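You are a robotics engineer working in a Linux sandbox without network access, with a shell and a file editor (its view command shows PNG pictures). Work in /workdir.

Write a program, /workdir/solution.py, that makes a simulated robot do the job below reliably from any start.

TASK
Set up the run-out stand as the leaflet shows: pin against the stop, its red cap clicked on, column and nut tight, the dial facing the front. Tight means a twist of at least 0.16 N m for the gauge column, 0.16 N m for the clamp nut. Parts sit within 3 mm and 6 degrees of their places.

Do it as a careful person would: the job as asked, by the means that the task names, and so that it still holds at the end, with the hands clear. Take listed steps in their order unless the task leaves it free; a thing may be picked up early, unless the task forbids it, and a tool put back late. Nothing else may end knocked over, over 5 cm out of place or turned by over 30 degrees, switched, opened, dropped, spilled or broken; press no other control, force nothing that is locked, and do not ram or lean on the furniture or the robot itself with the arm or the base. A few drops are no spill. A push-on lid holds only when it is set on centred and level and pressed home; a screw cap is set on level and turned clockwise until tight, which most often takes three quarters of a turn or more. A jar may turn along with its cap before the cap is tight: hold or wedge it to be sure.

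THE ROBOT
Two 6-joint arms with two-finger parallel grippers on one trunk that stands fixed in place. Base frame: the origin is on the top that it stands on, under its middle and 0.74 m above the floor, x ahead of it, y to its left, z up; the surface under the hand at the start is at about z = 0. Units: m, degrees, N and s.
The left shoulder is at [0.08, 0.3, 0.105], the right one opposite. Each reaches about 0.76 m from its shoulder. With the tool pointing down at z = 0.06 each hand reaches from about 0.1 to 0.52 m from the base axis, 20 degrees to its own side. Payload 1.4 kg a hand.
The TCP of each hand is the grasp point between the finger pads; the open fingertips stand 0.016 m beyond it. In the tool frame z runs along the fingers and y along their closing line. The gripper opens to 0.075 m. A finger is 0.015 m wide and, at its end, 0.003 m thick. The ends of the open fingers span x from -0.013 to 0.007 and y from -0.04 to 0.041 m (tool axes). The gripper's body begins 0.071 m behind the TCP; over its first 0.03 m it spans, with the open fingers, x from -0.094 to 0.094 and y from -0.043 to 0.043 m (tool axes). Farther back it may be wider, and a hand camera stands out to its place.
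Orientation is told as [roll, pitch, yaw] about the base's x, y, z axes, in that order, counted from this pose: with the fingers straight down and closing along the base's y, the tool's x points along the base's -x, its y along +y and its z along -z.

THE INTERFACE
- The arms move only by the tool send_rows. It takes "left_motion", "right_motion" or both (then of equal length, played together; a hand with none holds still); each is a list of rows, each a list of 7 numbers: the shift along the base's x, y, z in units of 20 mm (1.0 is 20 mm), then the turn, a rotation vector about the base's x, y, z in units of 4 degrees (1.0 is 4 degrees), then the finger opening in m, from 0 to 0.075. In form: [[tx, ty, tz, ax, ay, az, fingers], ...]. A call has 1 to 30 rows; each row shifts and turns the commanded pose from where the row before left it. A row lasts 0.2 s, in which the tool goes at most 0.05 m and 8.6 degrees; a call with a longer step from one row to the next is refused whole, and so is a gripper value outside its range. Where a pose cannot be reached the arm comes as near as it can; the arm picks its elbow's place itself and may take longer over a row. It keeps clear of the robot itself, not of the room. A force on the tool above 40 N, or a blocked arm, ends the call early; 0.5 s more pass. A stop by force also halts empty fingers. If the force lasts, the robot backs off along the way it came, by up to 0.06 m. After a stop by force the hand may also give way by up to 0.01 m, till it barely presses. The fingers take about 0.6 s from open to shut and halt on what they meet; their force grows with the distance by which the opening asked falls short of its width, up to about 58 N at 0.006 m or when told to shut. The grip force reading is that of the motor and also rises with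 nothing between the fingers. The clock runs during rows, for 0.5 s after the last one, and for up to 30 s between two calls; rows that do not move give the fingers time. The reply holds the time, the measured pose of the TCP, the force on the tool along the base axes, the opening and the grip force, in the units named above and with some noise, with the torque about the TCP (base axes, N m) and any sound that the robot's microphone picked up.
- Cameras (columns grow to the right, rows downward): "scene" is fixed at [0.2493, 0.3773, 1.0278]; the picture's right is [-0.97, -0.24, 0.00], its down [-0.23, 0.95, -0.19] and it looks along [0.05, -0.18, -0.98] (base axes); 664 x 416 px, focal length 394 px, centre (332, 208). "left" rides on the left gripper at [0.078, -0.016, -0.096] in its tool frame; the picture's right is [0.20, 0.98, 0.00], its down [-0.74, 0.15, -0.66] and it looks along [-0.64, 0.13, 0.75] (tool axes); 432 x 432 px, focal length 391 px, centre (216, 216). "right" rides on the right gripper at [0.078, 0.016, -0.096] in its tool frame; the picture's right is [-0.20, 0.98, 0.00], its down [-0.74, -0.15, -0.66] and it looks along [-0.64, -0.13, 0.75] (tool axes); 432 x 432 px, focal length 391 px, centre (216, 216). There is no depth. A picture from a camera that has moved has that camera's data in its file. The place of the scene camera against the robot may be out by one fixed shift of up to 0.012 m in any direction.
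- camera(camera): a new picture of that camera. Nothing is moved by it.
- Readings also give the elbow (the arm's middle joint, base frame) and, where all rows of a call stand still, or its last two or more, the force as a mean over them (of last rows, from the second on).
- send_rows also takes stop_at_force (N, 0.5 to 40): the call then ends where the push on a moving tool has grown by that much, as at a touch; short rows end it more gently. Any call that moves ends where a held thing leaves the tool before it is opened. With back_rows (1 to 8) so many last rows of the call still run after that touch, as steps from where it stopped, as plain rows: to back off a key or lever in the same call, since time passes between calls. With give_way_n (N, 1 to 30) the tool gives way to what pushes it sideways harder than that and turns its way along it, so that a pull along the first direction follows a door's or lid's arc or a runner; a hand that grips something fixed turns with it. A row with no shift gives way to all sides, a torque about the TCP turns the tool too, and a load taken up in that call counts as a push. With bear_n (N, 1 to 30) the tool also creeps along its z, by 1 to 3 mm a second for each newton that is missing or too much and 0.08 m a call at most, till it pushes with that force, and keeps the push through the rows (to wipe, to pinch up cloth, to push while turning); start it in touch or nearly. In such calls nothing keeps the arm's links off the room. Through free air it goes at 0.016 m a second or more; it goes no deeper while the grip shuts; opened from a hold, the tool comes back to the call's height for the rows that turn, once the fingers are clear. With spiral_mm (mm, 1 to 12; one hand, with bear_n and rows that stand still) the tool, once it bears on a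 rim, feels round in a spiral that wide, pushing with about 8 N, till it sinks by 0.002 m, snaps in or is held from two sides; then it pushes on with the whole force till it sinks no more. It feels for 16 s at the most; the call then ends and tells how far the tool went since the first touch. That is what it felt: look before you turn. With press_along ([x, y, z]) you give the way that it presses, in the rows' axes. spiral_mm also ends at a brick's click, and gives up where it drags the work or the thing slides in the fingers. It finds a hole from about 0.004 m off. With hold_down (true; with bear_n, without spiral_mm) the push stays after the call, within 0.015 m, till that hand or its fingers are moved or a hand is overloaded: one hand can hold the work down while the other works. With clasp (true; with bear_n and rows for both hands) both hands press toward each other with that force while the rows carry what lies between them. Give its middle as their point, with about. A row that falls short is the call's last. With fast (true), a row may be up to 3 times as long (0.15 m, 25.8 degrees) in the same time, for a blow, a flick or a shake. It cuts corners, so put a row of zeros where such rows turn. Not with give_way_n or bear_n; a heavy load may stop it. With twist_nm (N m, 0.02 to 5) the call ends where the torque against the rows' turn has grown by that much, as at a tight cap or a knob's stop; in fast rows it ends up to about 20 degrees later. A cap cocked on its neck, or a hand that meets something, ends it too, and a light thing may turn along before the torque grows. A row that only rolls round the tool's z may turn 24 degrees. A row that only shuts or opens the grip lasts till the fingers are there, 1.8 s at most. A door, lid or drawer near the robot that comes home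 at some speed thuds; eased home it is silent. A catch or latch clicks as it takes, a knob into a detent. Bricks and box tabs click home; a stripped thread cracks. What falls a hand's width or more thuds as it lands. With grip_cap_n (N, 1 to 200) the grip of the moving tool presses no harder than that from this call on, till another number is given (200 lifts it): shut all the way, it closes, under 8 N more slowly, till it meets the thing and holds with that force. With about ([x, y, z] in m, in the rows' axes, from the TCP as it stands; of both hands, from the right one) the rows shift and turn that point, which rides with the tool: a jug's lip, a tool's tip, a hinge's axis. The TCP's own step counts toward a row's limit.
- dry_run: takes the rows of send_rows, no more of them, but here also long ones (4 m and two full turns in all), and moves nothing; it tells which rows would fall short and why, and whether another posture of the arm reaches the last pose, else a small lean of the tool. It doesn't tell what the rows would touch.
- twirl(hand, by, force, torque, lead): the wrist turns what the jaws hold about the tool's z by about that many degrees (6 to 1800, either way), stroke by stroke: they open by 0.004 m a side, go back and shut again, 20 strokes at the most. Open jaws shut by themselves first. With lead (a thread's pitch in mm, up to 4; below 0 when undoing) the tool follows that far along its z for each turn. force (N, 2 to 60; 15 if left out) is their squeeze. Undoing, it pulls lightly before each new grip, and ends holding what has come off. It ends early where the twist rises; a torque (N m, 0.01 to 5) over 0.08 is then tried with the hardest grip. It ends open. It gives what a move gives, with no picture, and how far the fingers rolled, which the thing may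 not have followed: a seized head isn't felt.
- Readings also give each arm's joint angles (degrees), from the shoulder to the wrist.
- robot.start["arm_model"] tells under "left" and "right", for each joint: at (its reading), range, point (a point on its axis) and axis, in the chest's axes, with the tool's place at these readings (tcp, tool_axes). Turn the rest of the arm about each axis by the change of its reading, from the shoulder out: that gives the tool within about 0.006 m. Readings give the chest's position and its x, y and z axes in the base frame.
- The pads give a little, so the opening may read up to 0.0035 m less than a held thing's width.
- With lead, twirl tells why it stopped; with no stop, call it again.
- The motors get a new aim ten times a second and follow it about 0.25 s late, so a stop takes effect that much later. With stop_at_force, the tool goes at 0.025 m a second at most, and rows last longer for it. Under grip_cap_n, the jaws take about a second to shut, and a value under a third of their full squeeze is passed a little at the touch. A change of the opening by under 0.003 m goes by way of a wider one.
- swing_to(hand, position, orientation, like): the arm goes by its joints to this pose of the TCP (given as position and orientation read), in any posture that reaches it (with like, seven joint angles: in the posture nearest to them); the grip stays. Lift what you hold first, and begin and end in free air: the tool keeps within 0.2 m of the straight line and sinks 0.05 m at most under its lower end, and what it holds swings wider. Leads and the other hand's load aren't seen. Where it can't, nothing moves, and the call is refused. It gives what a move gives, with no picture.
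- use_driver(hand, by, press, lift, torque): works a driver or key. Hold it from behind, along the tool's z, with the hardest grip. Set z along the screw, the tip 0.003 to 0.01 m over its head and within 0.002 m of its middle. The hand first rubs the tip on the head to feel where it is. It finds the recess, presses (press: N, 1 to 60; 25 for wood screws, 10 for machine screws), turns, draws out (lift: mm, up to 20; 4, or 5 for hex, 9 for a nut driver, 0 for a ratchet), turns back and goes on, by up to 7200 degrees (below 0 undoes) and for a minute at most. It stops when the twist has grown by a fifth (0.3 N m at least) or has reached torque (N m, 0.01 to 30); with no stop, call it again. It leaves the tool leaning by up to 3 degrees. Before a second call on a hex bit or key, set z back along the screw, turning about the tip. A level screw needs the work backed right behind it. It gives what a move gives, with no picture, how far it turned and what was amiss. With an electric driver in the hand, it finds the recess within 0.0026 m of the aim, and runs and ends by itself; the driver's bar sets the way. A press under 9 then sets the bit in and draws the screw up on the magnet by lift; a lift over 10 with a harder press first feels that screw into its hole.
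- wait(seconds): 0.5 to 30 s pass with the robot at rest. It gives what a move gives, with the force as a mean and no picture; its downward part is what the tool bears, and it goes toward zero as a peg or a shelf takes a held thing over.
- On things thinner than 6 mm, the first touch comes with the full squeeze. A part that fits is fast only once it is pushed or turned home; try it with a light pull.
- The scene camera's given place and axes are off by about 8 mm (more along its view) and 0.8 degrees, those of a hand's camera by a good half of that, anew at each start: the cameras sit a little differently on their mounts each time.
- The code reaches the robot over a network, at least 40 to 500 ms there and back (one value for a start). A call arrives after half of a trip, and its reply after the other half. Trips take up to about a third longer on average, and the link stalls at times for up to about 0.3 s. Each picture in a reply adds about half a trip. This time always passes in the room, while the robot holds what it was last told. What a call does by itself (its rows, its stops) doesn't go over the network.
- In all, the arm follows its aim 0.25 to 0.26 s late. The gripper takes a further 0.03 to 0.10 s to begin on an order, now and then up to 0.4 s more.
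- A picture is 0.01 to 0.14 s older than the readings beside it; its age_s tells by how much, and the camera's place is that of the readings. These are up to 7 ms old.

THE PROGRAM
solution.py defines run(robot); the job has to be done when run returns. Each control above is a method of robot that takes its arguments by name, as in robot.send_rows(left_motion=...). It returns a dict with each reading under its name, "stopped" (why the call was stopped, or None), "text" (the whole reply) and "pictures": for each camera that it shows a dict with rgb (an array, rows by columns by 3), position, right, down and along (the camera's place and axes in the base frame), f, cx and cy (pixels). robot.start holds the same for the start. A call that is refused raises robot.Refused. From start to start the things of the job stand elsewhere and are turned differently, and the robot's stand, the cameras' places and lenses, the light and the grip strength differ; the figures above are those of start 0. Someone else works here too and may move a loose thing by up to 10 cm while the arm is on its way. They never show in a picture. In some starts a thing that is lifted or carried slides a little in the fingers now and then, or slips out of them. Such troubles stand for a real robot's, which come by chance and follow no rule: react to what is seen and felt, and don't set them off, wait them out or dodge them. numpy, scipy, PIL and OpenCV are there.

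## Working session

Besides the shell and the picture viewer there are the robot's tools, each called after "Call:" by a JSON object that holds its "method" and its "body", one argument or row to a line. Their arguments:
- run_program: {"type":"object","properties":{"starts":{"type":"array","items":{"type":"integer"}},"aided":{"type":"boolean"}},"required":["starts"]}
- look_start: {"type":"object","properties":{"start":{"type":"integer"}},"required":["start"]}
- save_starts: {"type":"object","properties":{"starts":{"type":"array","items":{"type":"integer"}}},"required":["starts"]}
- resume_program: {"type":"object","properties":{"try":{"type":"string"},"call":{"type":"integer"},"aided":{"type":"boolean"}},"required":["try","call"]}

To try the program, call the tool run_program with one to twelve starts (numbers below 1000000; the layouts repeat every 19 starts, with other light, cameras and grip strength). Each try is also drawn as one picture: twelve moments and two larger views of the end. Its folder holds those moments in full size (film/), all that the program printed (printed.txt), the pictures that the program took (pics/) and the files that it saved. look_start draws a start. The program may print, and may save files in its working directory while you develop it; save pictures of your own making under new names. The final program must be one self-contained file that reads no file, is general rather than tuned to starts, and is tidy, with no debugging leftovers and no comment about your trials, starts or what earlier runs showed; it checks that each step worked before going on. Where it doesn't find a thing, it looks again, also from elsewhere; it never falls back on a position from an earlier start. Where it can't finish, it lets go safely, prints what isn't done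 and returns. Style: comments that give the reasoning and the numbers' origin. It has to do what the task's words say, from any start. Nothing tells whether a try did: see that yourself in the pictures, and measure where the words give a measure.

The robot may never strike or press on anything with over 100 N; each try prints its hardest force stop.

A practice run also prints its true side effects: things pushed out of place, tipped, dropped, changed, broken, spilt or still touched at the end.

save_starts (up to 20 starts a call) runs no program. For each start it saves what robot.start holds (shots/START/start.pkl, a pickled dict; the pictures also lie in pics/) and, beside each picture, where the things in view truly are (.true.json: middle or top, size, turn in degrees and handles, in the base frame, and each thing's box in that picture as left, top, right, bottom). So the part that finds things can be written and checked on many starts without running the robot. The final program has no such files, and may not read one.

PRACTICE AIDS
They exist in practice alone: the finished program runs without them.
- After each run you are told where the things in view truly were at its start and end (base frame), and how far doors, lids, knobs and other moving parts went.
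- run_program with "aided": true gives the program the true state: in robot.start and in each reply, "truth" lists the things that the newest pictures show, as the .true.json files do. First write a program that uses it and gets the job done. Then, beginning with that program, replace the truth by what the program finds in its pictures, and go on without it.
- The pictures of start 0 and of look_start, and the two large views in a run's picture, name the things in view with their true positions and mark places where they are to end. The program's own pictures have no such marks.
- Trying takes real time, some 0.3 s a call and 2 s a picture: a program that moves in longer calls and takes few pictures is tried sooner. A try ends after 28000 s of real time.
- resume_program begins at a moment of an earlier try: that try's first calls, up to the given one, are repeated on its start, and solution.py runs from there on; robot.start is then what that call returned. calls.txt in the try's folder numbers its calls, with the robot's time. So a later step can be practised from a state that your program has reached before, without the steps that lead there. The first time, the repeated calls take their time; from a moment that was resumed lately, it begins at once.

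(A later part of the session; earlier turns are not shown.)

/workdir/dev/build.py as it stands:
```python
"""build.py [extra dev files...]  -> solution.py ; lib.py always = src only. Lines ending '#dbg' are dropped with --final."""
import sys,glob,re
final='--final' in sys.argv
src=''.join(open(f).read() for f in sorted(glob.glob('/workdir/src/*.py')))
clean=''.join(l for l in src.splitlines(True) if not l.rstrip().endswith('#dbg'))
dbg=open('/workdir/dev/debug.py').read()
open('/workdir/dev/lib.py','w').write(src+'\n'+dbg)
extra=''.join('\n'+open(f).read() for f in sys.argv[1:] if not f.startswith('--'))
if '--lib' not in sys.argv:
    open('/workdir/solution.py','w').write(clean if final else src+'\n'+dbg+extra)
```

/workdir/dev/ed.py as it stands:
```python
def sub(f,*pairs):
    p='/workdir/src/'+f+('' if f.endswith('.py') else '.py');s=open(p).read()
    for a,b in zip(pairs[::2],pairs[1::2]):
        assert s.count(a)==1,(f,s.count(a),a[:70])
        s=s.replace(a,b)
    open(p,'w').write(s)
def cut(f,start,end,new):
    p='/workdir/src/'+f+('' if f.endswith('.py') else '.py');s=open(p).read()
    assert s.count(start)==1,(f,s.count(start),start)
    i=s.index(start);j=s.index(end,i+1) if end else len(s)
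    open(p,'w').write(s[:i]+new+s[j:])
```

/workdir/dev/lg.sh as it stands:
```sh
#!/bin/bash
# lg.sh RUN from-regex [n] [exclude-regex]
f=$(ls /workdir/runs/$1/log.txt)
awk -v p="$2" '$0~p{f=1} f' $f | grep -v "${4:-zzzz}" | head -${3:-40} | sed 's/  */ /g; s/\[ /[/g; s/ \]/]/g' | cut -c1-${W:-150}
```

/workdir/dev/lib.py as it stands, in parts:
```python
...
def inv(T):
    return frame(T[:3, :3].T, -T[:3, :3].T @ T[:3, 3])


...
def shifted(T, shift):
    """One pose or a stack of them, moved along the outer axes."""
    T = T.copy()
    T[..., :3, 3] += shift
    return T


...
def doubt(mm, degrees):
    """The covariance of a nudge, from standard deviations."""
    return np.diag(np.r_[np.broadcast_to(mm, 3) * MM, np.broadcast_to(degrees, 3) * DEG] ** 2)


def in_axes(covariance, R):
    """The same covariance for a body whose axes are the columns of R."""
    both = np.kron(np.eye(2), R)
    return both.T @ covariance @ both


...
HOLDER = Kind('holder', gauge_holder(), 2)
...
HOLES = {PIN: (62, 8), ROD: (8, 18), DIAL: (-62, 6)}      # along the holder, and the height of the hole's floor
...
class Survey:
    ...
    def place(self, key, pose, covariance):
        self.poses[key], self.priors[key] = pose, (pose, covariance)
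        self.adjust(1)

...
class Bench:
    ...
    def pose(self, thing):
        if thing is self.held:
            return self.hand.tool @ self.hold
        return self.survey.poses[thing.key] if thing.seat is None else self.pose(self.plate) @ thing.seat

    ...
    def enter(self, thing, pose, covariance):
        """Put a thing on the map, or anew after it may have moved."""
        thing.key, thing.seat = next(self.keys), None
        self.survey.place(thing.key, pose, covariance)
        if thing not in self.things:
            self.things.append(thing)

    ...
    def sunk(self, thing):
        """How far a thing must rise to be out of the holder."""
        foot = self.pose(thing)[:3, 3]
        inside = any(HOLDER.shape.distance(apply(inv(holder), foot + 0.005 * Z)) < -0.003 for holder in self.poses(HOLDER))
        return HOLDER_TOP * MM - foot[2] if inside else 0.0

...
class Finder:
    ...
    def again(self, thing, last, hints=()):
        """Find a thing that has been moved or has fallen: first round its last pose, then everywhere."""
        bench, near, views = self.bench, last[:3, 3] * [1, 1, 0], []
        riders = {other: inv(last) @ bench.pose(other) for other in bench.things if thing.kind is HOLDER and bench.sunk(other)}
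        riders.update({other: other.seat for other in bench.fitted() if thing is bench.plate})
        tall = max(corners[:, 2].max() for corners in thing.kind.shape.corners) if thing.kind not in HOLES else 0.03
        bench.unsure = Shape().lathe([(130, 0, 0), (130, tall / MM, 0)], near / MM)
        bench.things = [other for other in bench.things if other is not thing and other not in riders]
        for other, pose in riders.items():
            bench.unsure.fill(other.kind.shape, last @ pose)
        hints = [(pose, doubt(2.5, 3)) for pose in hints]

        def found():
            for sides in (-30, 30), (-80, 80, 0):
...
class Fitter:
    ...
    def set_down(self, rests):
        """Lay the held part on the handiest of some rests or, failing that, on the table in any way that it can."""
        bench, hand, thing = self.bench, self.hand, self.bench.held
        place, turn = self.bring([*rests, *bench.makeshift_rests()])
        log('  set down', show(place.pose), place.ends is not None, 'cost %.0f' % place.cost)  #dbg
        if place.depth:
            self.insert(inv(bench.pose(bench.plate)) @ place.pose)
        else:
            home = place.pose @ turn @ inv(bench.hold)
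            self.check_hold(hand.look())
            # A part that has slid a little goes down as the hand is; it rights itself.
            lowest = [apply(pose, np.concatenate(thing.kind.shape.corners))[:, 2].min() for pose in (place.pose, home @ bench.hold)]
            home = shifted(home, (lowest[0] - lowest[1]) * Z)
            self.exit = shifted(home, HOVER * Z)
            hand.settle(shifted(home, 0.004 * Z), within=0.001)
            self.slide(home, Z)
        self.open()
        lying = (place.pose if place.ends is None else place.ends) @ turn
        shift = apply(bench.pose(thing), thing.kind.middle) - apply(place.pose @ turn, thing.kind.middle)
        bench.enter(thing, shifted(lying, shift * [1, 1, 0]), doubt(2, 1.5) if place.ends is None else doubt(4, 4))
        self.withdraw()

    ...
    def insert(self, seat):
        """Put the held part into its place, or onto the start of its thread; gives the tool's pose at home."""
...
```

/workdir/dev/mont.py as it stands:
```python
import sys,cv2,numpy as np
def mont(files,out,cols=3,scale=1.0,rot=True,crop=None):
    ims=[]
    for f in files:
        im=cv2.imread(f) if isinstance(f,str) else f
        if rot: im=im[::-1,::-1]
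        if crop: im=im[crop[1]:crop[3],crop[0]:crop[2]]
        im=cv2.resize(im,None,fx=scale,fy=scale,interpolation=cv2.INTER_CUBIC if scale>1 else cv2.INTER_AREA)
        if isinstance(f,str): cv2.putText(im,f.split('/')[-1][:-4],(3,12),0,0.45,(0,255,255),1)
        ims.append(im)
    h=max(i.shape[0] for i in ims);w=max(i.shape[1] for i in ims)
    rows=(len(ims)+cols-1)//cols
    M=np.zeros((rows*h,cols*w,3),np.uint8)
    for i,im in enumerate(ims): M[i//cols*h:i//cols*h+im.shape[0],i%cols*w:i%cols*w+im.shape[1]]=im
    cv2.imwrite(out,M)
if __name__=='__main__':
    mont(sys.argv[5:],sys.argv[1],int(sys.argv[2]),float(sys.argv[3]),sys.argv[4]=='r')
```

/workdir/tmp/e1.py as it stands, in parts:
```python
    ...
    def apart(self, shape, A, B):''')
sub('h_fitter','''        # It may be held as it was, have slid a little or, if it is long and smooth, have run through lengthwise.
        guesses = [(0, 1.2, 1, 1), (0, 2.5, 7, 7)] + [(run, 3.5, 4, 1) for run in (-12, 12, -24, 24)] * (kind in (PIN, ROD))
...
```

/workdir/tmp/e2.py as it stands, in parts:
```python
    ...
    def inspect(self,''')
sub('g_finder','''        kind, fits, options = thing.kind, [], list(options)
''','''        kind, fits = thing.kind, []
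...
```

```bash
cd /workdir; grep -H END runs/039_*/log.txt | cut -c1-200; grep -H "on thread" runs/039_*/log.txt; grep -h " lag " runs/039_*/log.txt | awk '{print $NF}' | sort -n | tr '\n' ' '; for s in 1001 59 60 61; do echo; echo == $s; awk '/STEP 3/{f=1} /STEP 4/{f=0} f' runs/039_start$s/log.txt | grep -E "STEP|INDUCED|lag|hold |holder|STOP|set down|pick|closed|KEYS|truly" | cut -c1-170; done
```

```text
runs/039_start1001/log.txt:[1470] END [] t=1368 vee 0.6, vee 1.1, stop 0.4, pin 0.9, cap 0.8, column 1.1, sleeve 0.7, rod 0.1, arm 1.2/-1/2, nut 0.3, dial 1.8/0/0
runs/039_start59/log.txt:[1660] END [] t=1624 vee 1.1, vee 0.5, stop 1.0, pin 0.9, cap 0.5, column 1.8, sleeve 1.6, rod 0.9, arm 1.2/1/2, nut 1.4, dial 1.9/-1/2
runs/039_start60/log.txt:[1475] END [] t=1385 vee 0.6, vee 1.1, stop 0.4, pin 1.0, cap 1.0, column 1.3, sleeve 0.9, rod 1.0, arm 0.7/-1/2, nut 0.7, dial 0.8/-1/1
runs/039_start61/log.txt:[1625] END [] t=1594 vee 1.1, vee 1.0, stop 0.2, pin 0.6, cap 0.2, column 1.2, sleeve 0.8, rod 0.4, arm 0.6/0/2, nut 0.5, dial 0.6/-1/1
runs/039_start1001/log.txt:[ 741]    on thread True 1.3 [ -0.3   0.6 -13.2]
runs/039_start1001/log.txt:[1081]    on thread True 1.4 [ 0.2  0.1 -7.9]
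runs/039_start59/log.txt:[ 880]    on thread True 1.5 [ 4.2 -3.1 -3.1]
runs/039_start60/log.txt:[ 803]    on thread True 1.2 [ 2.9 -2.5 -6. ]
runs/039_start60/log.txt:[1143]    on thread True 1.3 [-2.  -0.2 -9.7]
runs/039_start61/log.txt:[ 910]    on thread True 1.3 [-0.5  1.9 -8.1]
runs/039_start61/log.txt:[1303]    on thread True 1.4 [ -3.    2.6 -12.6]
-30.7 -27.3 -25.9 -3.6 -3.4 -2.9 -2.7 -2.4 -2.4 -2.3 -2.3 -2.2 -2.0 -1.9 -1.6 -1.6 -1.4 -1.1 -0.9 -0.8 -0.7 -0.7 -0.5 -0.4 -0.2 0.0 0.2 0.2 0.4 0.5 0.6 0.6 0.7 0.7 0.8 0.9 1.0 1.1 1.4 1.5 1.5 1.6 1.7 2.0 2.2 2.3 4.2 4.2 4.2 4.3 4.6 5.6 6.2 8.6 12.5 17.1 35.9 37.1 40.8 42.4 
== 1001
[ 345] STEP 3 test pin  t=289
[ 351]  pick test pin [ 5.4  0.  78.5] [180. -65. 180.] [ 33.  23. 101.  63.  63. -84.]
[ 352]   sight holder score 0.81 len 133 [ 0.27 -0.01 -0.   -0.11  0.12  0.1 ] 69
[ 358]   INDUCED drag [0.06 1.   0.  ]
[ 370] STEP 3 test pin induced t=316
[ 382]   sight holder score 0.14 len 143 [ 0.88 -3.36  1.16 -0.19 -0.21 -0.36] 77
[ 388]  rank holder 2 6 [0.73, 0.71, 0.49] [503.1 318.3  -0.1] [-0.1  0.1  1.3]
[ 388]   found holder [503. 318.  23.] TRUE [([0.496, 0.322, 0.023], -178.0, 0)] 78
[ 388]   sight holder score 0.76 len 212 [ 0.91 -2.93  0.33 -0.19 -0.18 -0.42] 79
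[ 388]   truly [([0.496, 0.322, 0.023], -178.0, 0)]
[ 388]  rank holder 2 0 [] []
[ 417]  pick test pin [ 5.4  0.  68.5] [180. -65. 180.] [ 36.  32.  90.  78.  62. -69.]
[ 418]   sight holder score 0.86 len 153 [ 0.03 -0.23 -0.05 -0.2  -0.01  0.1 ] 87
[ 418]   sight holder score 0.86 len 152 [-0.04 -0.09 -0.08 -0.11  0.01  0.06] 88
[ 428]   INDUCED run
[ 432]   hold score 0.56 len 68 [-34.6   -0.51  12.41   0.07  -1.19  -0.19] SLID tilt 1.2 z 99.1 [(1, 96)] 90
[ 432]   lag 35.9
[ 436]   hold score 0.56 len 69 [-0.71 -0.16  0.3   0.22 -0.62  0.47]  tilt 1.8 z 134.2 [(1, 131)] 91
[ 436]   lag 0.7
[ 437] STEP 3 test pin the arm cannot bring the test pin to its place t=389
[ 450]   set down [408.7 508.8   5.6] [   0.    74.4 -150. ] True cost 26
[ 451]   hold score 0.56 len 68 [-0.33 -0.15 -0.12  0.23 -0.83  0.49]  tilt 75.4 z 40.6 [(73, 37)] 92
[ 471]   sight holder score 0.89 len 133 [-0.12 -1.05 -0.15  0.01  0.09 -0.23] 99
[ 473]   sight holder score 0.88 len 137 [-0.1  -0.66 -0.02  0.03  0.03 -0.21] 100
[ 479]  pick test pin [12.  0. 74.] [  0. -90.   0.] [31. 25. 75. 83. -1.  3.]
[ 488]   hold score 0.68 len 77 [-1.12 -0.05 -0.7   0.03 -1.18  0.51]  tilt 91.9 z 20.7 [(89, 18)] 102
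[ 488]   lag -0.7
[ 498]   hold score 0.81 len 76 [-0.27 -0.07 -0.41  0.03  0.67 -0.1 ]  tilt 89.2 z 79.2 [(88, 77)] 103
[ 506]   hold score 0.82 len 77 [ 0.1   0.05  0.11 -0.02  0.51 -0.11]  tilt 89.3 z 70.5 [(88, 68)] 105
[ 509]   hold score 0.81 len 77 [ 0.05  0.05  0.17 -0.02  0.36 -0.09]  tilt 89.6 z 70.0 [(89, 68)] 107
[ 527]   hold score 0.84 len 77 [ 0.15  0.03  0.18 -0.01 -0.06 -0.24]  tilt 89.9 z 61.4 [(90, 59)] 109
[ 564]   sight holder score 0.89 len 135 [-0.24  2.14  0.18  0.1   0.07  0.15] 122
[ 566]   sight holder score 0.89 len 135 [-0.33  1.7  -0.02  0.08  0.05  0.18] 123

== 59
[ 326] STEP 3 test pin  t=270
[ 331]  pick test pin [-5.8  0.  77.6] [180.  75. 180.] [  3.   6. 123. -23.  22.   9.]
[ 331]   sight holder score 0.53 len 72 [-1.19  1.5  -4.    0.41  0.45 -0.09] 71
[ 335]   INDUCED drag [1.   0.08 0.  ]
[ 349] STEP 3 test pin induced t=292
[ 358]   sight holder score 0.23 len 184 [-1.   -3.23  2.36 -0.49 -0.07 -0.18] 79
[ 366]  rank holder 2 9 [0.65] [603.2 297.2  -0.6] [ 0.2  0.2 63. ]
[ 366]   found holder [603. 297.  22.] TRUE [([0.606, 0.298, 0.023], -117.0, 0)] 80
[ 366]   sight holder score 0.72 len 216 [ 0.72  0.57 -0.53  0.07  0.17 -0.04] 81
[ 366]   truly [([0.606, 0.298, 0.023], -117.0, 0)]
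[ 366]  rank holder 2 0 [] []
[ 389]  pick test pin [-5.8  0.  77.6] [180.  75. 180.] [  5.  11. 116. -20.  31.  12.]
[ 389]   sight holder score 0.57 len 64 [-1.28  2.19 -4.02  0.81  0.39 -0.01] 88
[ 389]   sight holder score 0.57 len 63 [-0.97  1.66 -3.37  0.6   0.3   0.  ] 89
[ 400]   INDUCED run
[ 405]   hold score 0.83 len 59 [40.8   0.33 10.28 -0.15  0.52  0.14] SLID tilt 1.0 z 94.1 [(0, 94)] 91
[ 405]   lag 40.8
[ 410]   hold score 0.81 len 60 [ 0.08  0.01  0.08 -0.01 -0.25  0.04]  tilt 1.8 z 128.8 [(2, 129)] 92
[ 410]   lag 6.2
[ 410] STEP 3 test pin the arm cannot bring the test pin to its place t=360
[ 421]   set down [176.7 467.    5.6] [ 0.  74.4 60. ] True cost 26
[ 422]   hold score 0.93 len 62 [-0.03 -0.01  0.08  0.03  0.01 -0.09]  tilt 74.1 z 39.7 [(73, 37)] 93
[ 440]   sight holder score 0.82 len 192 [-2.21 -1.2   0.03 -0.21  0.02 -0.37] 100
[ 441]   sight holder score 0.82 len 193 [-1.31 -0.51 -0.14 -0.14  0.01 -0.21] 101
[ 447]  pick test pin [-12.   0.  74.] [-0. 90.  0.] [57. 13. 91. 76. -0. -0.]
[ 456]    KEYS {'stopped in row 1 (left hand)': 'the force on the tool passed its limit at 40 N (the readings are from after the stop); the commanded pose is now the meas
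[ 456]    STOP stopped in row 1 (left hand): the force on the tool passed its limit at 40 N (the readings are from after the stop); the commanded pose is now the measured
[ 456]   closed on 0.0171
[ 457] STEP 3 test pin the test pin is not where it was t=413
[ 466]   sight holder score 0.82 len 193 [-1.38 -0.79 -0.06 -0.17  0.05 -0.17] 104
[ 468]   sight holder score 0.82 len 192 [-1.09 -0.74  0.09 -0.13  0.03 -0.14] 105
[ 532]   truly [([0.214, 0.532, 0.006], -29.0, 90)]
[ 544]  pick test pin [-12.   0.  74.] [-0. 90.  0.] [61. 11. 92. 75.  5.  3.]
[ 555]   hold score 0.66 len 63 [-0.68  0.08 -1.11 -0.06 -0.67  0.07]  tilt 89.4 z 20.9 [(90, 19)] 110
[ 555]   lag 0.0
[ 560]    KEYS {'stopped in row 12 (left hand)': 'the held thing left the tool; the commanded pose is now the measured one'}
[ 560]    STOP stopped in row 12 (left hand): the held thing left the tool; the commanded pose is now the measured one [-0.7 -0.4 -0.3] 0.0
[ 560] STEP 3 test pin the part has slipped out of the fingers t=512
[ 568]   sight holder score 0.82 len 187 [-0.79 -0.68  0.09 -0.15  0.04 -0.13] 111
[ 570]   sight holder score 0.83 len 187 [-0.4  -0.15 -0.15 -0.1   0.04 -0.05] 112
[ 676]   truly [([0.231, 0.519, 0.006], -38.0, 90)]
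[ 686]   sight holder score 0.82 len 184 [-0.3  -0.31  0.08 -0.13  0.01 -0.09] 121
[ 688]   sight holder score 0.82 len 187 [-1.12 -0.51 -0.25 -0.1   0.06 -0.07] 122
[ 692]  pick test pin [-12.   0.  74.] [-0. 90.  0.] [53. 12. 92. 76.  2.  4.]
[ 703]   hold score 0.69 len 63 [-0.45  0.29 -1.49 -0.2  -0.45 -0.1 ]  tilt 90.2 z 17.9 [(90, 17)] 124
[ 703]   lag 1.5
[ 716]   hold score 0.74 len 63 [ 0.12 -0.01 -0.1   0.01  0.21  0.08]  tilt 89.8 z 79.4 [(90, 80)] 125
[ 721]   hold score 0.77 len 63 [ 0.06 -0.02 -0.14  0.01  0.16 -0.01]  tilt 89.7 z 70.9 [(90, 72)] 127
[ 760]   sight holder score 0.82 len 185 [ 2.13  1.03  0.19 -0.09 -0.01  0.26] 145
[ 762]   sight holder score 0.82 len 185 [ 1.67  0.97  0.02 -0.05 -0.01  0.23] 146

== 60
[ 344] STEP 3 test pin  t=277
[ 350]  pick test pin [-5.8  0.  77.6] [180.  75. 180.] [-47.  11. 109.  16. -69. -43.]
[ 351]   sight holder score 0.68 len 57 [ 0.28  1.54 -1.44 -0.06  0.39  0.04] 69
[ 355]   INDUCED drag [0.95 0.32 0.  ]
[ 368] STEP 3 test pin induced t=300
[ 377]   sight holder score 0.13 len 179 [-2.24 -2.27  1.3  -0.28 -0.1  -0.56] 77
[ 385]  rank holder 2 8 [0.62, 0.62] [517.  206.8  -1.2] [ 0.7 -0.1 65.1]
[ 395]  rank holder 2 10 [0.63, 0.63] [517.6 206.4  -1. ] [ 0.8 -0.  65. ]
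[ 395]   found holder [518. 206.  22.] TRUE [([0.518, 0.204, 0.023], -115.0, 0)] 78
[ 395]   sight holder score 0.68 len 200 [ 2.74  1.24 -1.11  0.45 -0.11  0.31] 79
[ 395]   truly [([0.518, 0.204, 0.023], -115.0, 0)]
[ 395]  rank holder 4 0 [] []
[ 414]  pick test pin [-5.8  0.  77.6] [180.  75. 180.] [-40.   7. 120. -11. -53. -20.]
[ 415]   sight holder score 0.81 len 85 [-0.48 -0.11 -0.97 -0.28  0.55 -0.08] 88
[ 415]   sight holder score 0.81 len 85 [-0.19  0.01 -0.64 -0.15  0.29 -0.02] 89
[ 424]   INDUCED run
[ 427]   hold score 0.85 len 59 [43.15  0.22  8.46 -0.07  0.41 -0.01] SLID tilt 0.6 z 92.5 [(0, 92)] 91
[ 427]   lag 42.4
[ 433]   hold score 0.89 len 60 [-0.05 -0.    0.03  0.    0.02 -0.  ]  tilt 1.3 z 132.7 [(1, 132)] 92
[ 433]   lag 2.2
[ 434] STEP 3 test pin the arm cannot bring the test pin to its place t=368
[ 450]   set down [180.3 464.7   5.6] [ 0.  74.4 60. ] True cost 26
[ 451]   hold score 0.85 len 60 [-0.29 -0.02 -0.02  0.01  0.18 -0.04]  tilt 73.9 z 40.5 [(74, 39)] 93
[ 474]   sight holder score 0.76 len 185 [-0.75  0.97 -0.77  0.32 -0.22 -0.46] 100
[ 476]   sight holder score 0.76 len 183 [-0.86  0.91 -0.81  0.26 -0.16 -0.32] 101
[ 483]  pick test pin [-12.   0.  74.] [-0. 90.  0.] [56. 13. 91. 77.  0. -3.]
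[ 492]    KEYS {'stopped in row 1 (left hand)': 'the force on the tool passed its limit at 40 N (the readings are from after the stop); the commanded pose is now the meas
[ 492]    STOP stopped in row 1 (left hand): the force on the tool passed its limit at 40 N (the readings are from after the stop); the commanded pose is now the measured
[ 492]   closed on 0.0203
[ 494] STEP 3 test pin the test pin is not where it was t=424
[ 503]   sight holder score 0.76 len 193 [ 0.51  0.57  0.1   0.18 -0.26 -0.27] 104
[ 505]   sight holder score 0.77 len 193 [ 0.63  0.31  0.24  0.09 -0.2  -0.2 ] 105
[ 594]   truly [([0.218, 0.526, 0.006], -29.0, 90)]
[ 601]  pick test pin [-12.   0.  74.] [-0. 90.  0.] [59. 11. 92. 76.  4. -1.]
[ 610]   hold score 0.58 len 65 [-0.58  0.17 -1.04 -0.12 -0.35 -0.18]  tilt 89.5 z 20.4 [(90, 19)] 109
[ 610]   lag 0.4
[ 627]   hold score 0.70 len 66 [-0.03 -0.02 -0.23  0.01  0.6  -0.03]  tilt 90.4 z 80.7 [(90, 80)] 110
[ 632]   hold score 0.76 len 66 [-0.09  0.   -0.31 -0.    0.32 -0.08]  tilt 90.0 z 72.1 [(89, 71)] 112
[ 635]   hold score 0.75 len 65 [-0.11 -0.02 -0.21  0.01  0.16 -0.02]  tilt 90.1 z 72.1 [(89, 71)] 114
[ 669]   sight holder score 0.76 len 184 [-0.52  0.12 -0.18  0.07 -0.12 -0.19] 128
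[ 670]   sight holder score 0.76 len 184 [-0.67  0.25 -0.37  0.1  -0.07 -0.15] 129

== 61
[ 337] STEP 3 test pin  t=283
[ 342]  pick test pin [-5.8  0.  77.6] [180.  75. 180.] [ 15.  -9. 138. -23.  36.  11.]
[ 343]   sight holder score 0.39 len 49 [-1.11  0.32 -2.01 -0.06  0.57 -0.06] 72
[ 350]   INDUCED drag [1.   0.08 0.  ]
[ 364] STEP 3 test pin induced t=311
[ 373]   sight holder score 0.25 len 190 [-3.2  -1.16 -0.73 -0.04  0.12 -0.06] 80
[ 381]  rank holder 2 9 [0.67] [523.7 335.6  -0.1] [ 0.1  0.1 60. ]
[ 381]   found holder [524. 336.  23.] TRUE [([0.534, 0.334, 0.023], -120.0, 0)] 81
[ 381]   sight holder score 0.73 len 190 [-1.34 -0.34 -0.92  0.28 -0.11  0.04] 82
[ 381]   truly [([0.534, 0.334, 0.023], -120.0, 0)]
[ 381]  rank holder 2 0 [] []
[ 406]  pick test pin [-5.8  0.  77.6] [180.  75. 180.] [ 17.  -2. 131. -19.  46.  16.]
[ 406]   sight holder score 0.49 len 49 [-0.73  0.41 -1.42  0.03  0.34 -0.04] 89
[ 406]   sight holder score 0.49 len 49 [-0.53  0.33 -1.1   0.02  0.23 -0.02] 90
[ 417]   INDUCED run
[ 421]   hold score 0.75 len 53 [36.61  0.12  7.6   0.07  3.1  -0.7 ] SLID tilt 3.4 z 97.8 [(0, 95)] 92
[ 421]   lag 37.1
[ 427]   hold score 0.76 len 53 [ 0.41  0.02 -0.01 -0.    0.17 -0.02]  tilt 4.3 z 129.3 [(1, 127)] 93
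[ 427]   lag 5.6
[ 429] STEP 3 test pin the arm cannot bring the test pin to its place t=381
[ 445]   set down [192.2 516.4   5.6] [-0.  74.4 60. ] True cost 26
[ 446]   hold score 0.86 len 53 [ 0.15 -0.   -0.09 -0.    0.21  0.02]  tilt 73.8 z 37.7 [(71, 36)] 94
[ 474]   sight holder score 0.86 len 189 [-1.57 -0.49 -0.26  0.06 -0.07 -0.36] 101
[ 476]   sight holder score 0.86 len 183 [-0.92 -0.33 -0.16  0.03 -0.04 -0.21] 102
[ 483]  pick test pin [-12.   0.  74.] [-0. 90.  0.] [59. 23. 77. 77.  0. -1.]
[ 496]   hold score 0.68 len 60 [-1.78 -0.7  -0.23  0.61 -3.32 -0.33]  tilt 93.1 z 2.8 [(90, 6)] 105
[ 496]   lag 17.1
[ 500]   hold score 0.63 len 62 [-0.48 -0.05 -0.15  0.03 -0.85  0.14]  tilt 92.9 z 11.4 [(91, 14)] 106
[ 500]   lag 8.6
[ 520]   hold score 0.78 len 59 [ 1.98  0.62 -7.43 -0.6  -0.07 -0.07] SLID tilt 90.4 z 84.2 [(88, 82)] 107
[ 533]   hold score 0.85 len 54 [-0.17  0.14  0.18 -0.08  9.62  0.26] SLID tilt 98.4 z 70.5 [(97, 70)] 109
[ 549]   hold score 0.93 len 51 [ 0.04  0.12 -0.46 -0.07  7.46 -0.15] SLID tilt 96.2 z 71.9 [(96, 72)] 111
[ 564]   hold score 0.89 len 47 [-0.02  0.1  -0.77 -0.    6.93  0.16] SLID tilt 95.7 z 71.7 [(96, 72)] 113
[ 577]   hold score 0.84 len 43 [-0.29  0.04 -0.93  0.03  6.25  0.12] SLID tilt 95.4 z 71.4 [(96, 72)] 115
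[ 577] STEP 3 test pin the test pin has turned in the fingers t=491
[ 580] STEP 3 test pin the arm cannot bring the test pin to its place t=491
[ 608]   set down [196.8 524.3  47.2] [-180.    73.1 -120. ] True cost 26
[ 609]   hold score 0.83 len 43 [-0.05 -0.06  0.01  0.03 -0.02  0.  ]  tilt 106.5 z 40.8 [(107, 40)] 117
[ 632]   sight holder score 0.86 len 186 [-0.48 -0.57  0.25 -0.03 -0.07 -0.16] 124
[ 634]   sight holder score 0.86 len 187 [-0.03 -0.18  0.24 -0.03 -0.06 -0.08] 125
[ 642]  pick test pin [-12.   0.  74.] [-0. 90.  0.] [59. 23. 76. 78.  0. -1.]
[ 643] STEP 3 test pin the test pin is not where it was t=549
[ 647]   sight holder score 0.84 len 202 [-0.54 -0.98  0.57 -0.03 -0.04 -0.18] 128
[ 650]   sight holder score 0.84 len 202 [ 1.16  0.13  0.42  0.   -0.11  0.01] 129
[ 739]   truly [([0.306, 0.552, 0.006], -30.0, 90)]
[ 743]  pick test pin [-12.   0.  74.] [-0. 90.  0.] [ 47.  27.  70.  80.  -2. -13.]
[ 751]   hold score 0.70 len 56 [-0.31  0.11 -0.63 -0.07 -0.2   0.12]  tilt 89.8 z 20.2 [(90, 17)] 133
[ 751]   lag 1.6
[ 764]   hold score 0.82 len 56 [ 0.21  0.04  0.06 -0.03  0.17 -0.09]  tilt 89.5 z 81.1 [(90, 80)] 134
[ 769]   hold score 0.92 len 56 [-0.15  0.01 -0.34 -0.    0.06 -0.09]  tilt 89.2 z 71.5 [(90, 70)] 136
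[ 807]   sight holder score 0.85 len 186 [ 1.59  1.54 -0.08  0.08 -0.09  0.22] 154
[ 809]   sight holder score 0.85 len 187 [ 1.24  1.33 -0.12  0.04 -0.07  0.19] 155
```

```bash
cd /workdir && W=170 dev/lg.sh 039_start60 'pick test pin \[-12' 24 | cut -c1-330; python dev/mont.py tmp/m.png 3 1.0 0 runs/039_start60/d10[2-7]*.jpg
```

```text
awk: warning: escape sequence `\[' treated as plain `['
awk: cmd. line:1: (FILENAME=/workdir/runs/039_start60/log.txt FNR=1) fatal: invalid regexp: unbalanced [: /pick test pin [-12/
```

View /workdir/tmp/m.png

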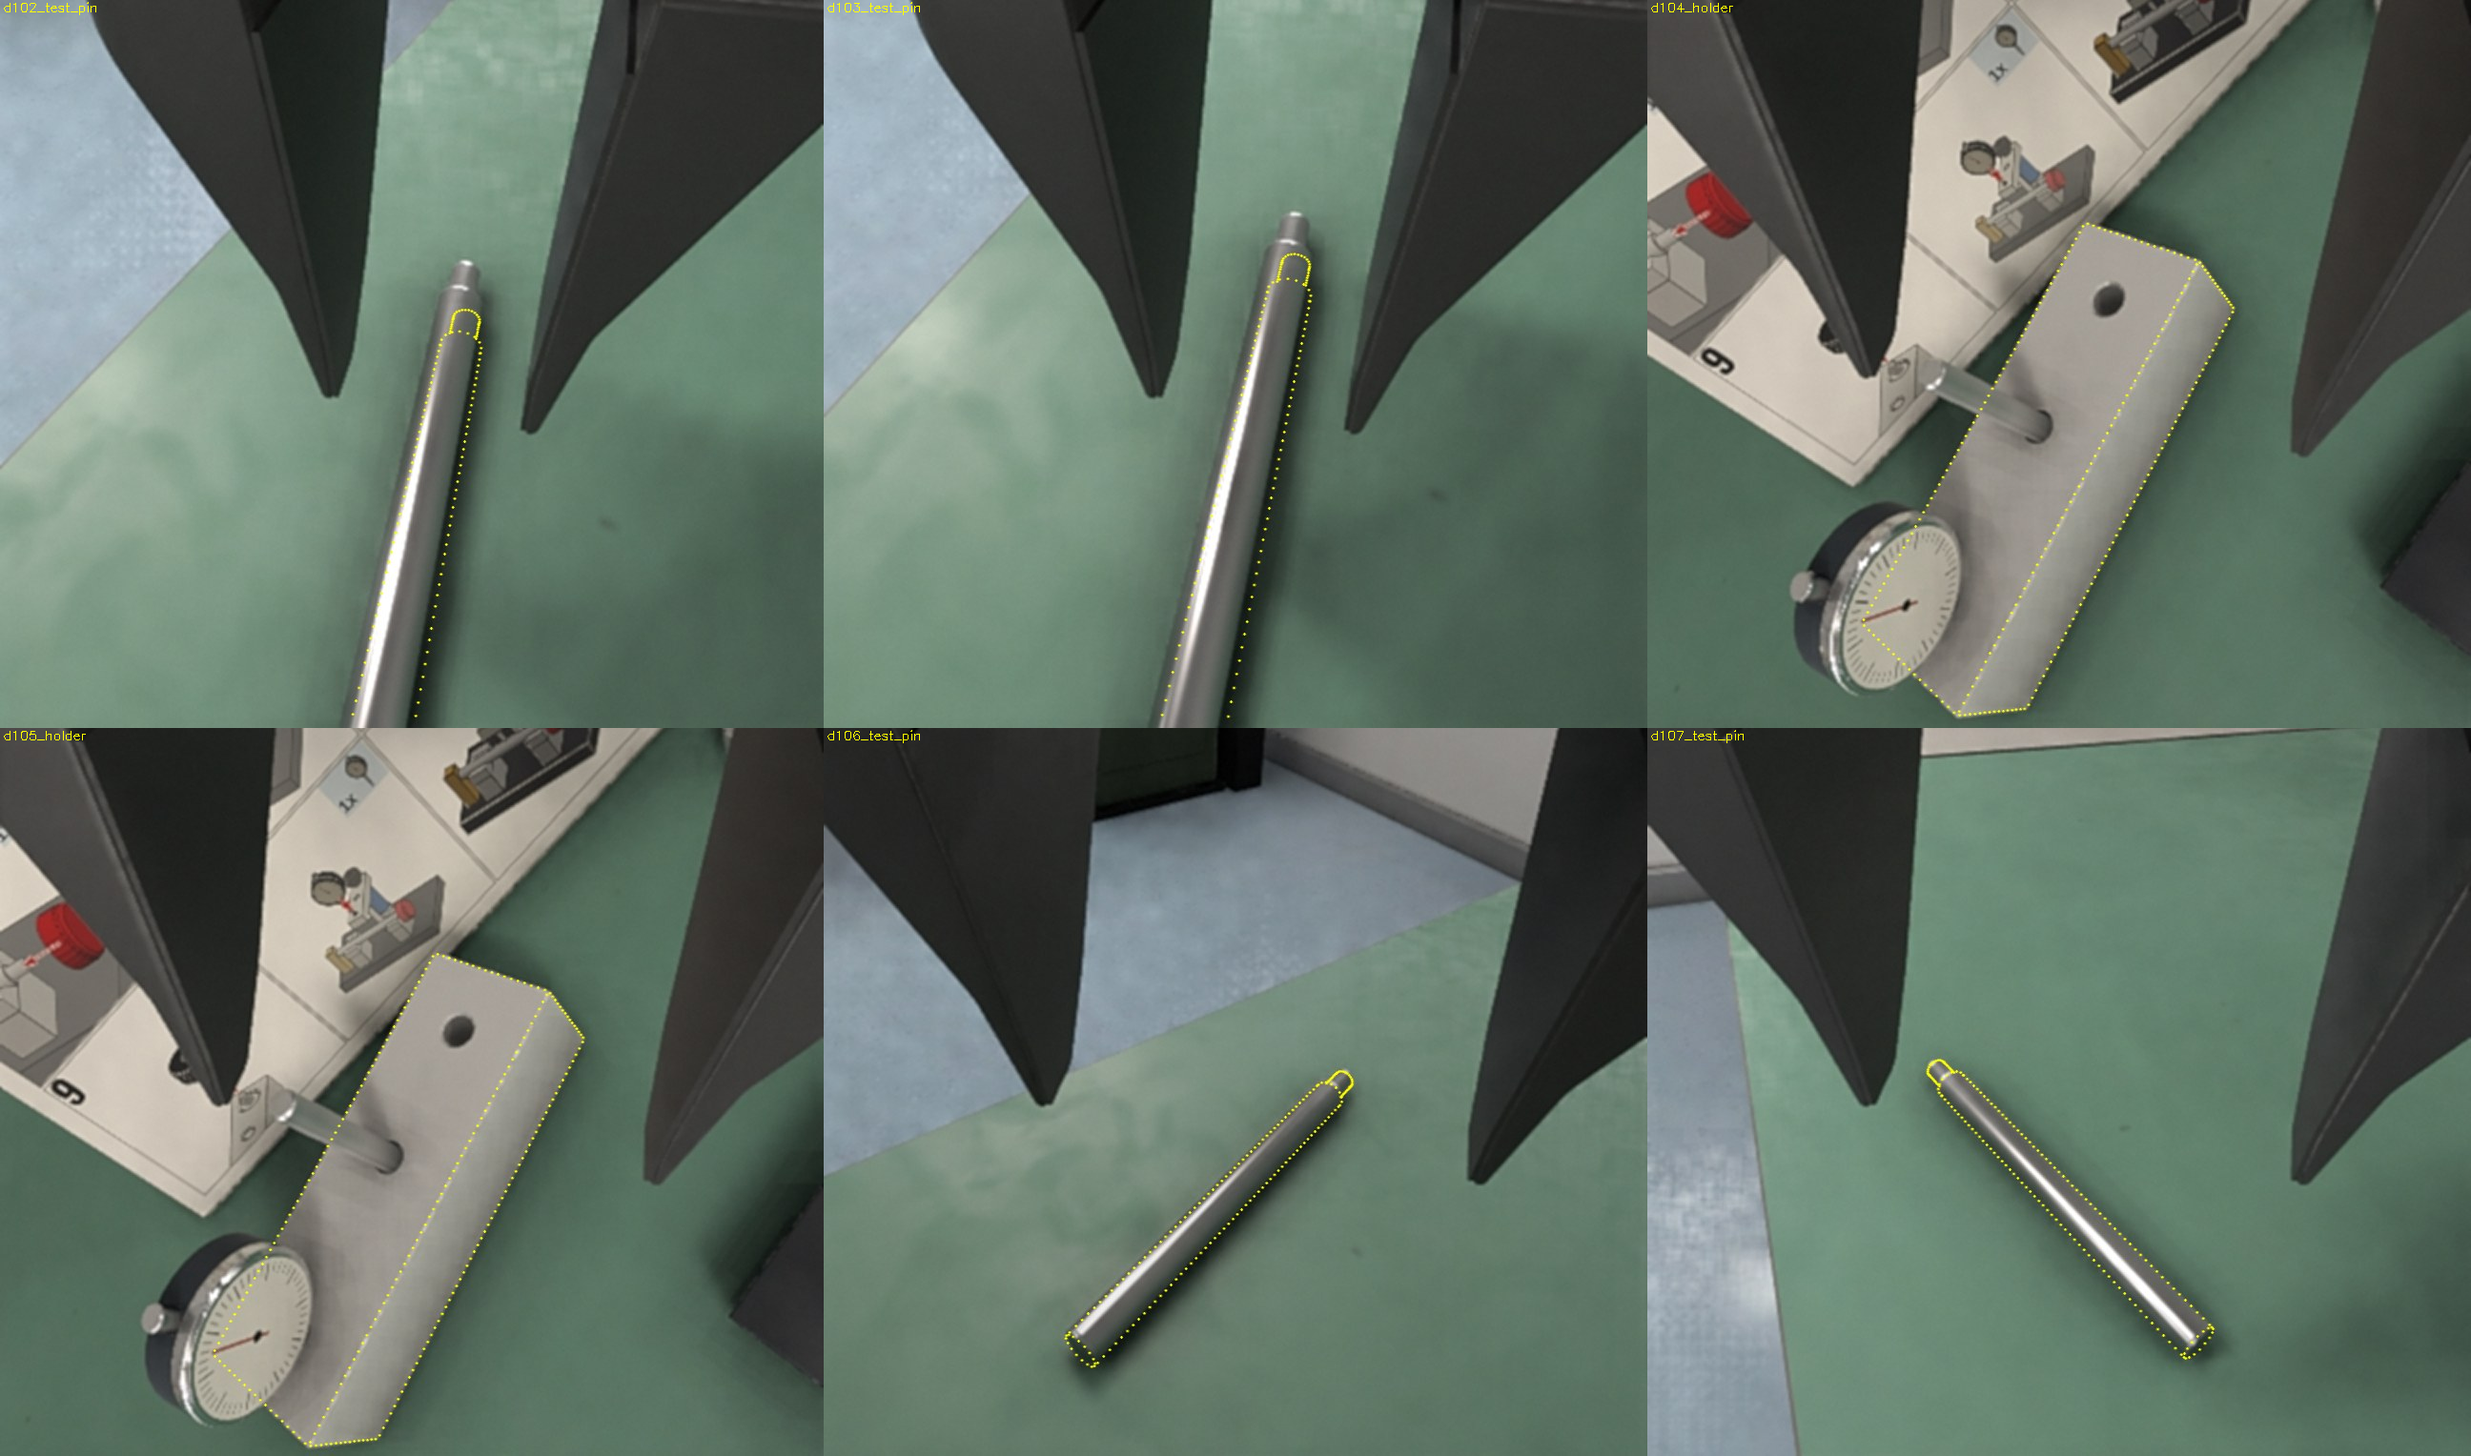

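```bash
cd /workdir && for s in 59 60 61 1001; do grep -A8 -F "pick test pin [-12" runs/039_start$s/log.txt | grep -E "sight test|gripped|closed" | cut -c1-200; grep -A8 -F "pick test pin [12" runs/039_start$s/log.txt | grep -E "sight test|gripped|closed" | cut -c1-200; echo; done; grep -n "def in_axes" -A6 src/a_geometry.py; grep -n "def doubt" -A5 src/a_geometry.py; awk '/^\[ 494\]/{f=1} /^\[ 601\]/{f=0} f' runs/039_start60/log.txt | cut -c1-200
```

```text
[ 447]   sight test pin score 0.74 len 116 [ 0.09 -2.35 -0.09 -0.99  4.55  0.01] 102
[ 449]   sight test pin score 0.74 len 114 [-0.4  -0.28 -4.49 -0.08  0.25 -0.03] 103
[ 456]   closed on 0.0171
[ 545]   sight test pin score 0.78 len 117 [-0.15  0.53  0.04 -0.14 -0.    0.15] 109
[ 552]   gripped 0.0108 54.0 [ 0.05  0.42 -0.17 -0.12  0.06 -0.02]
[ 693]   sight test pin score 0.72 len 117 [-0.32  0.44 -0.25 -0.23 -0.01  0.03] 123
[ 700]   gripped 0.0112 54.2 [-0.14 -0.18 -1.92  0.01  0.4  -0.12]

[ 484]   sight test pin score 0.69 len 110 [ 1.97 -2.34 -4.47 -0.69  6.04 -0.03] 102
[ 485]   sight test pin score 0.68 len 115 [-0.63 -0.49 -1.07 -0.03 -0.82 -0.03] 103
[ 492]   closed on 0.0203
[ 601]   sight test pin score 0.68 len 112 [ 0.1   0.6  -0.5   0.07  0.1   0.08] 108
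[ 608]   gripped 0.0113 54.9 [ 0.95 -0.01 -0.37 -0.09  0.26 -0.01]

[ 484]   sight test pin score 0.67 len 105 [ 0.94 -0.52 -4.89 -0.1   6.23  0.02] 103
[ 486]   sight test pin score 0.71 len 111 [-1.   -0.21 -1.75  0.18  0.51 -0.03] 104
[ 493]   gripped 0.011 53.2 [ 4.56  0.03  1.18 -0.11 -0.21 -0.38]
[ 643]   sight test pin score 0.01 len 70 [-0.18 -0.76  0.18  7.33  0.13  0.  ] 126
[ 643]   sight test pin score 0.01 len 75 [-0.7  -0.42  3.17  6.82 -0.8  -0.  ] 127
[ 744]   sight test pin score 0.76 len 110 [-0.17  1.04 -0.15 -0.11  0.08  0.08] 132
[ 749]   gripped 0.0111 53.1 [ 0.66  0.07 -1.49  0.04  0.09  0.05]

[ 480]   sight test pin score 0.86 len 106 [ 2.15  1.98 -2.04  0.56 -1.13 -0.  ] 101
[ 486]   gripped 0.0111 54.0 [ 2.69 -0.52 -0.87  0.02 -0.04  0.07]

141:def in_axes(covariance, R):
142-    """The same covariance for a body whose axes are the columns of R."""
143-    both = np.kron(np.eye(2), R)
144-    return both.T @ covariance @ both
145-
146-
147-def carried(T):
136:def doubt(mm, degrees):
137-    """The covariance of a nudge, from standard deviations."""
138-    return np.diag(np.r_[np.broadcast_to(mm, 3) * MM, np.broadcast_to(degrees, 3) * DEG] ** 2)
139-
140-
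141-def in_axes(covariance, R):
[ 494] STEP 3 test pin the test pin is not where it was t=424
[ 503]   sight holder score 0.76 len 193 [ 0.51  0.57  0.1   0.18 -0.26 -0.27] 104
[ 505]   sight holder score 0.77 len 193 [ 0.63  0.31  0.24  0.09 -0.2  -0.2 ] 105
[ 515]  rank test pin 2 13 [0.56, 0.47, 0.45, 0.42] [177.6 464.    6.3] [-8.6 89.5 52.1]
[ 526]  rank test pin 2 13 [0.51, 0.51, 0.43, 0.42] [182.2 463.1   6.1] [ 177.6   89.7 -121.6]
[ 547]  rank test pin 7 16 [0.57, 0.55, 0.53, 0.46] [182.3 463.1   6.1] [ 176.8   89.7 -122.4]
[ 563]  rank test pin 2 13 [0.5, 0.48, 0.44, 0.44] [182.2 462.8   6.2] [ 176.5   89.6 -122.6]
[ 573]  rank test pin 9 15 [0.55, 0.5, 0.46, 0.45] [248.6 592.    1.6] [ 54.7  81.6 -62.6]
[ 594]  rank test pin 2 12 [0.57, 0.5, 0.42, 0.39] [177.  464.4   3.2] [ 81.2  80.9 141.6]
[ 594]   found test pin [214. 529.   5.] TRUE [([0.218, 0.526, 0.006], -29.0, 90)] 106
[ 594]   sight test pin score 0.57 len 158 [-3.2  -0.58 -0.18 -0.22  1.07  1.47] 107
[ 594]   way round test pin 24.2
[ 594]   way round test pin 24.2
[ 594]   way round test pin 24.2
[ 594]   way round test pin 24.2
[ 594]   truly [([0.218, 0.526, 0.006], -29.0, 90)]
[ 594]  plan test pin direct 6.3
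```

```bash
cd /workdir && grep -B6 -A3 "lag 12.5" runs/039_*/log.txt | cut -c1-190; python - <<'EOF'
import sys; sys.path.insert(0,'dev')
from ed import *
sub('h_fitter',"""        bench.enter(thing, shifted(lying, shift * [1, 1, 0]), doubt(2, 1.5) if place.ends is None else doubt(4, 4))
""","""        sunk = in_axes(doubt([4, 4, 1], [0.6, 0.6, 4]), lying[:3, :3])      # it may skid as it sinks, but ends flat on its floor
        bench.enter(thing, shifted(lying, shift * [1, 1, 0]), doubt(2, 1.5) if place.ends is None else sunk)
""")
sub('g_finder',"""        riders = {other: inv(last) @ bench.pose(other) for other in bench.things if thing.kind is HOLDER and bench.sunk(other)}
""","""        riders = {other: inv(last) @ bench.pose(other) for other in bench.things
                  if thing.kind is HOLDER and other.kind in HOLES and bench.sunk(other)}
""")
EOF
python dev/build.py
```

```text
runs/039_start59/log.txt-[ 176] STEP 0 vee block  t=137
runs/039_start59/log.txt-[ 176]  plan vee block direct 0.7
runs/039_start59/log.txt-[ 183]  pick vee block [ 0.  0. 26.] [180.   0. 180.] [ 25.   3.  99.  76.  -1. -25.]
runs/039_start59/log.txt-[ 184]   sight vee block score 0.76 len 194 [ 0.69 -0.43  0.02  0.09 -0.13 -0.2 ] 44
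runs/039_start59/log.txt-[ 188]   gripped 0.044 53.6 [ 0.23 -1.71  0.75  0.05 -0.08 -0.3 ]
runs/039_start59/log.txt-[ 191]   hold score 0.70 len 168 [-0.12 -0.3  11.48 -0.09  0.63  0.17] SLID tilt 0.6 z 21.4 [(0, 20), (0, 20)] 45
runs/039_start59/log.txt:[ 191]   lag 12.5
runs/039_start59/log.txt-[ 194]   hold score 0.76 len 168 [-0.22  0.11  0.2  -0.02 -0.09 -0.18]  tilt 0.7 z 32.5 [(0, 31), (0, 20)] 46
runs/039_start59/log.txt-[ 194]   lag 1.5
runs/039_start59/log.txt-[ 200]   hold score 0.75 len 167 [ 0.39  0.04  5.48  0.19 -1.47  0.12] SLID tilt 1.0 z 59.1 [(1, 58), (0, 20)] 47
```

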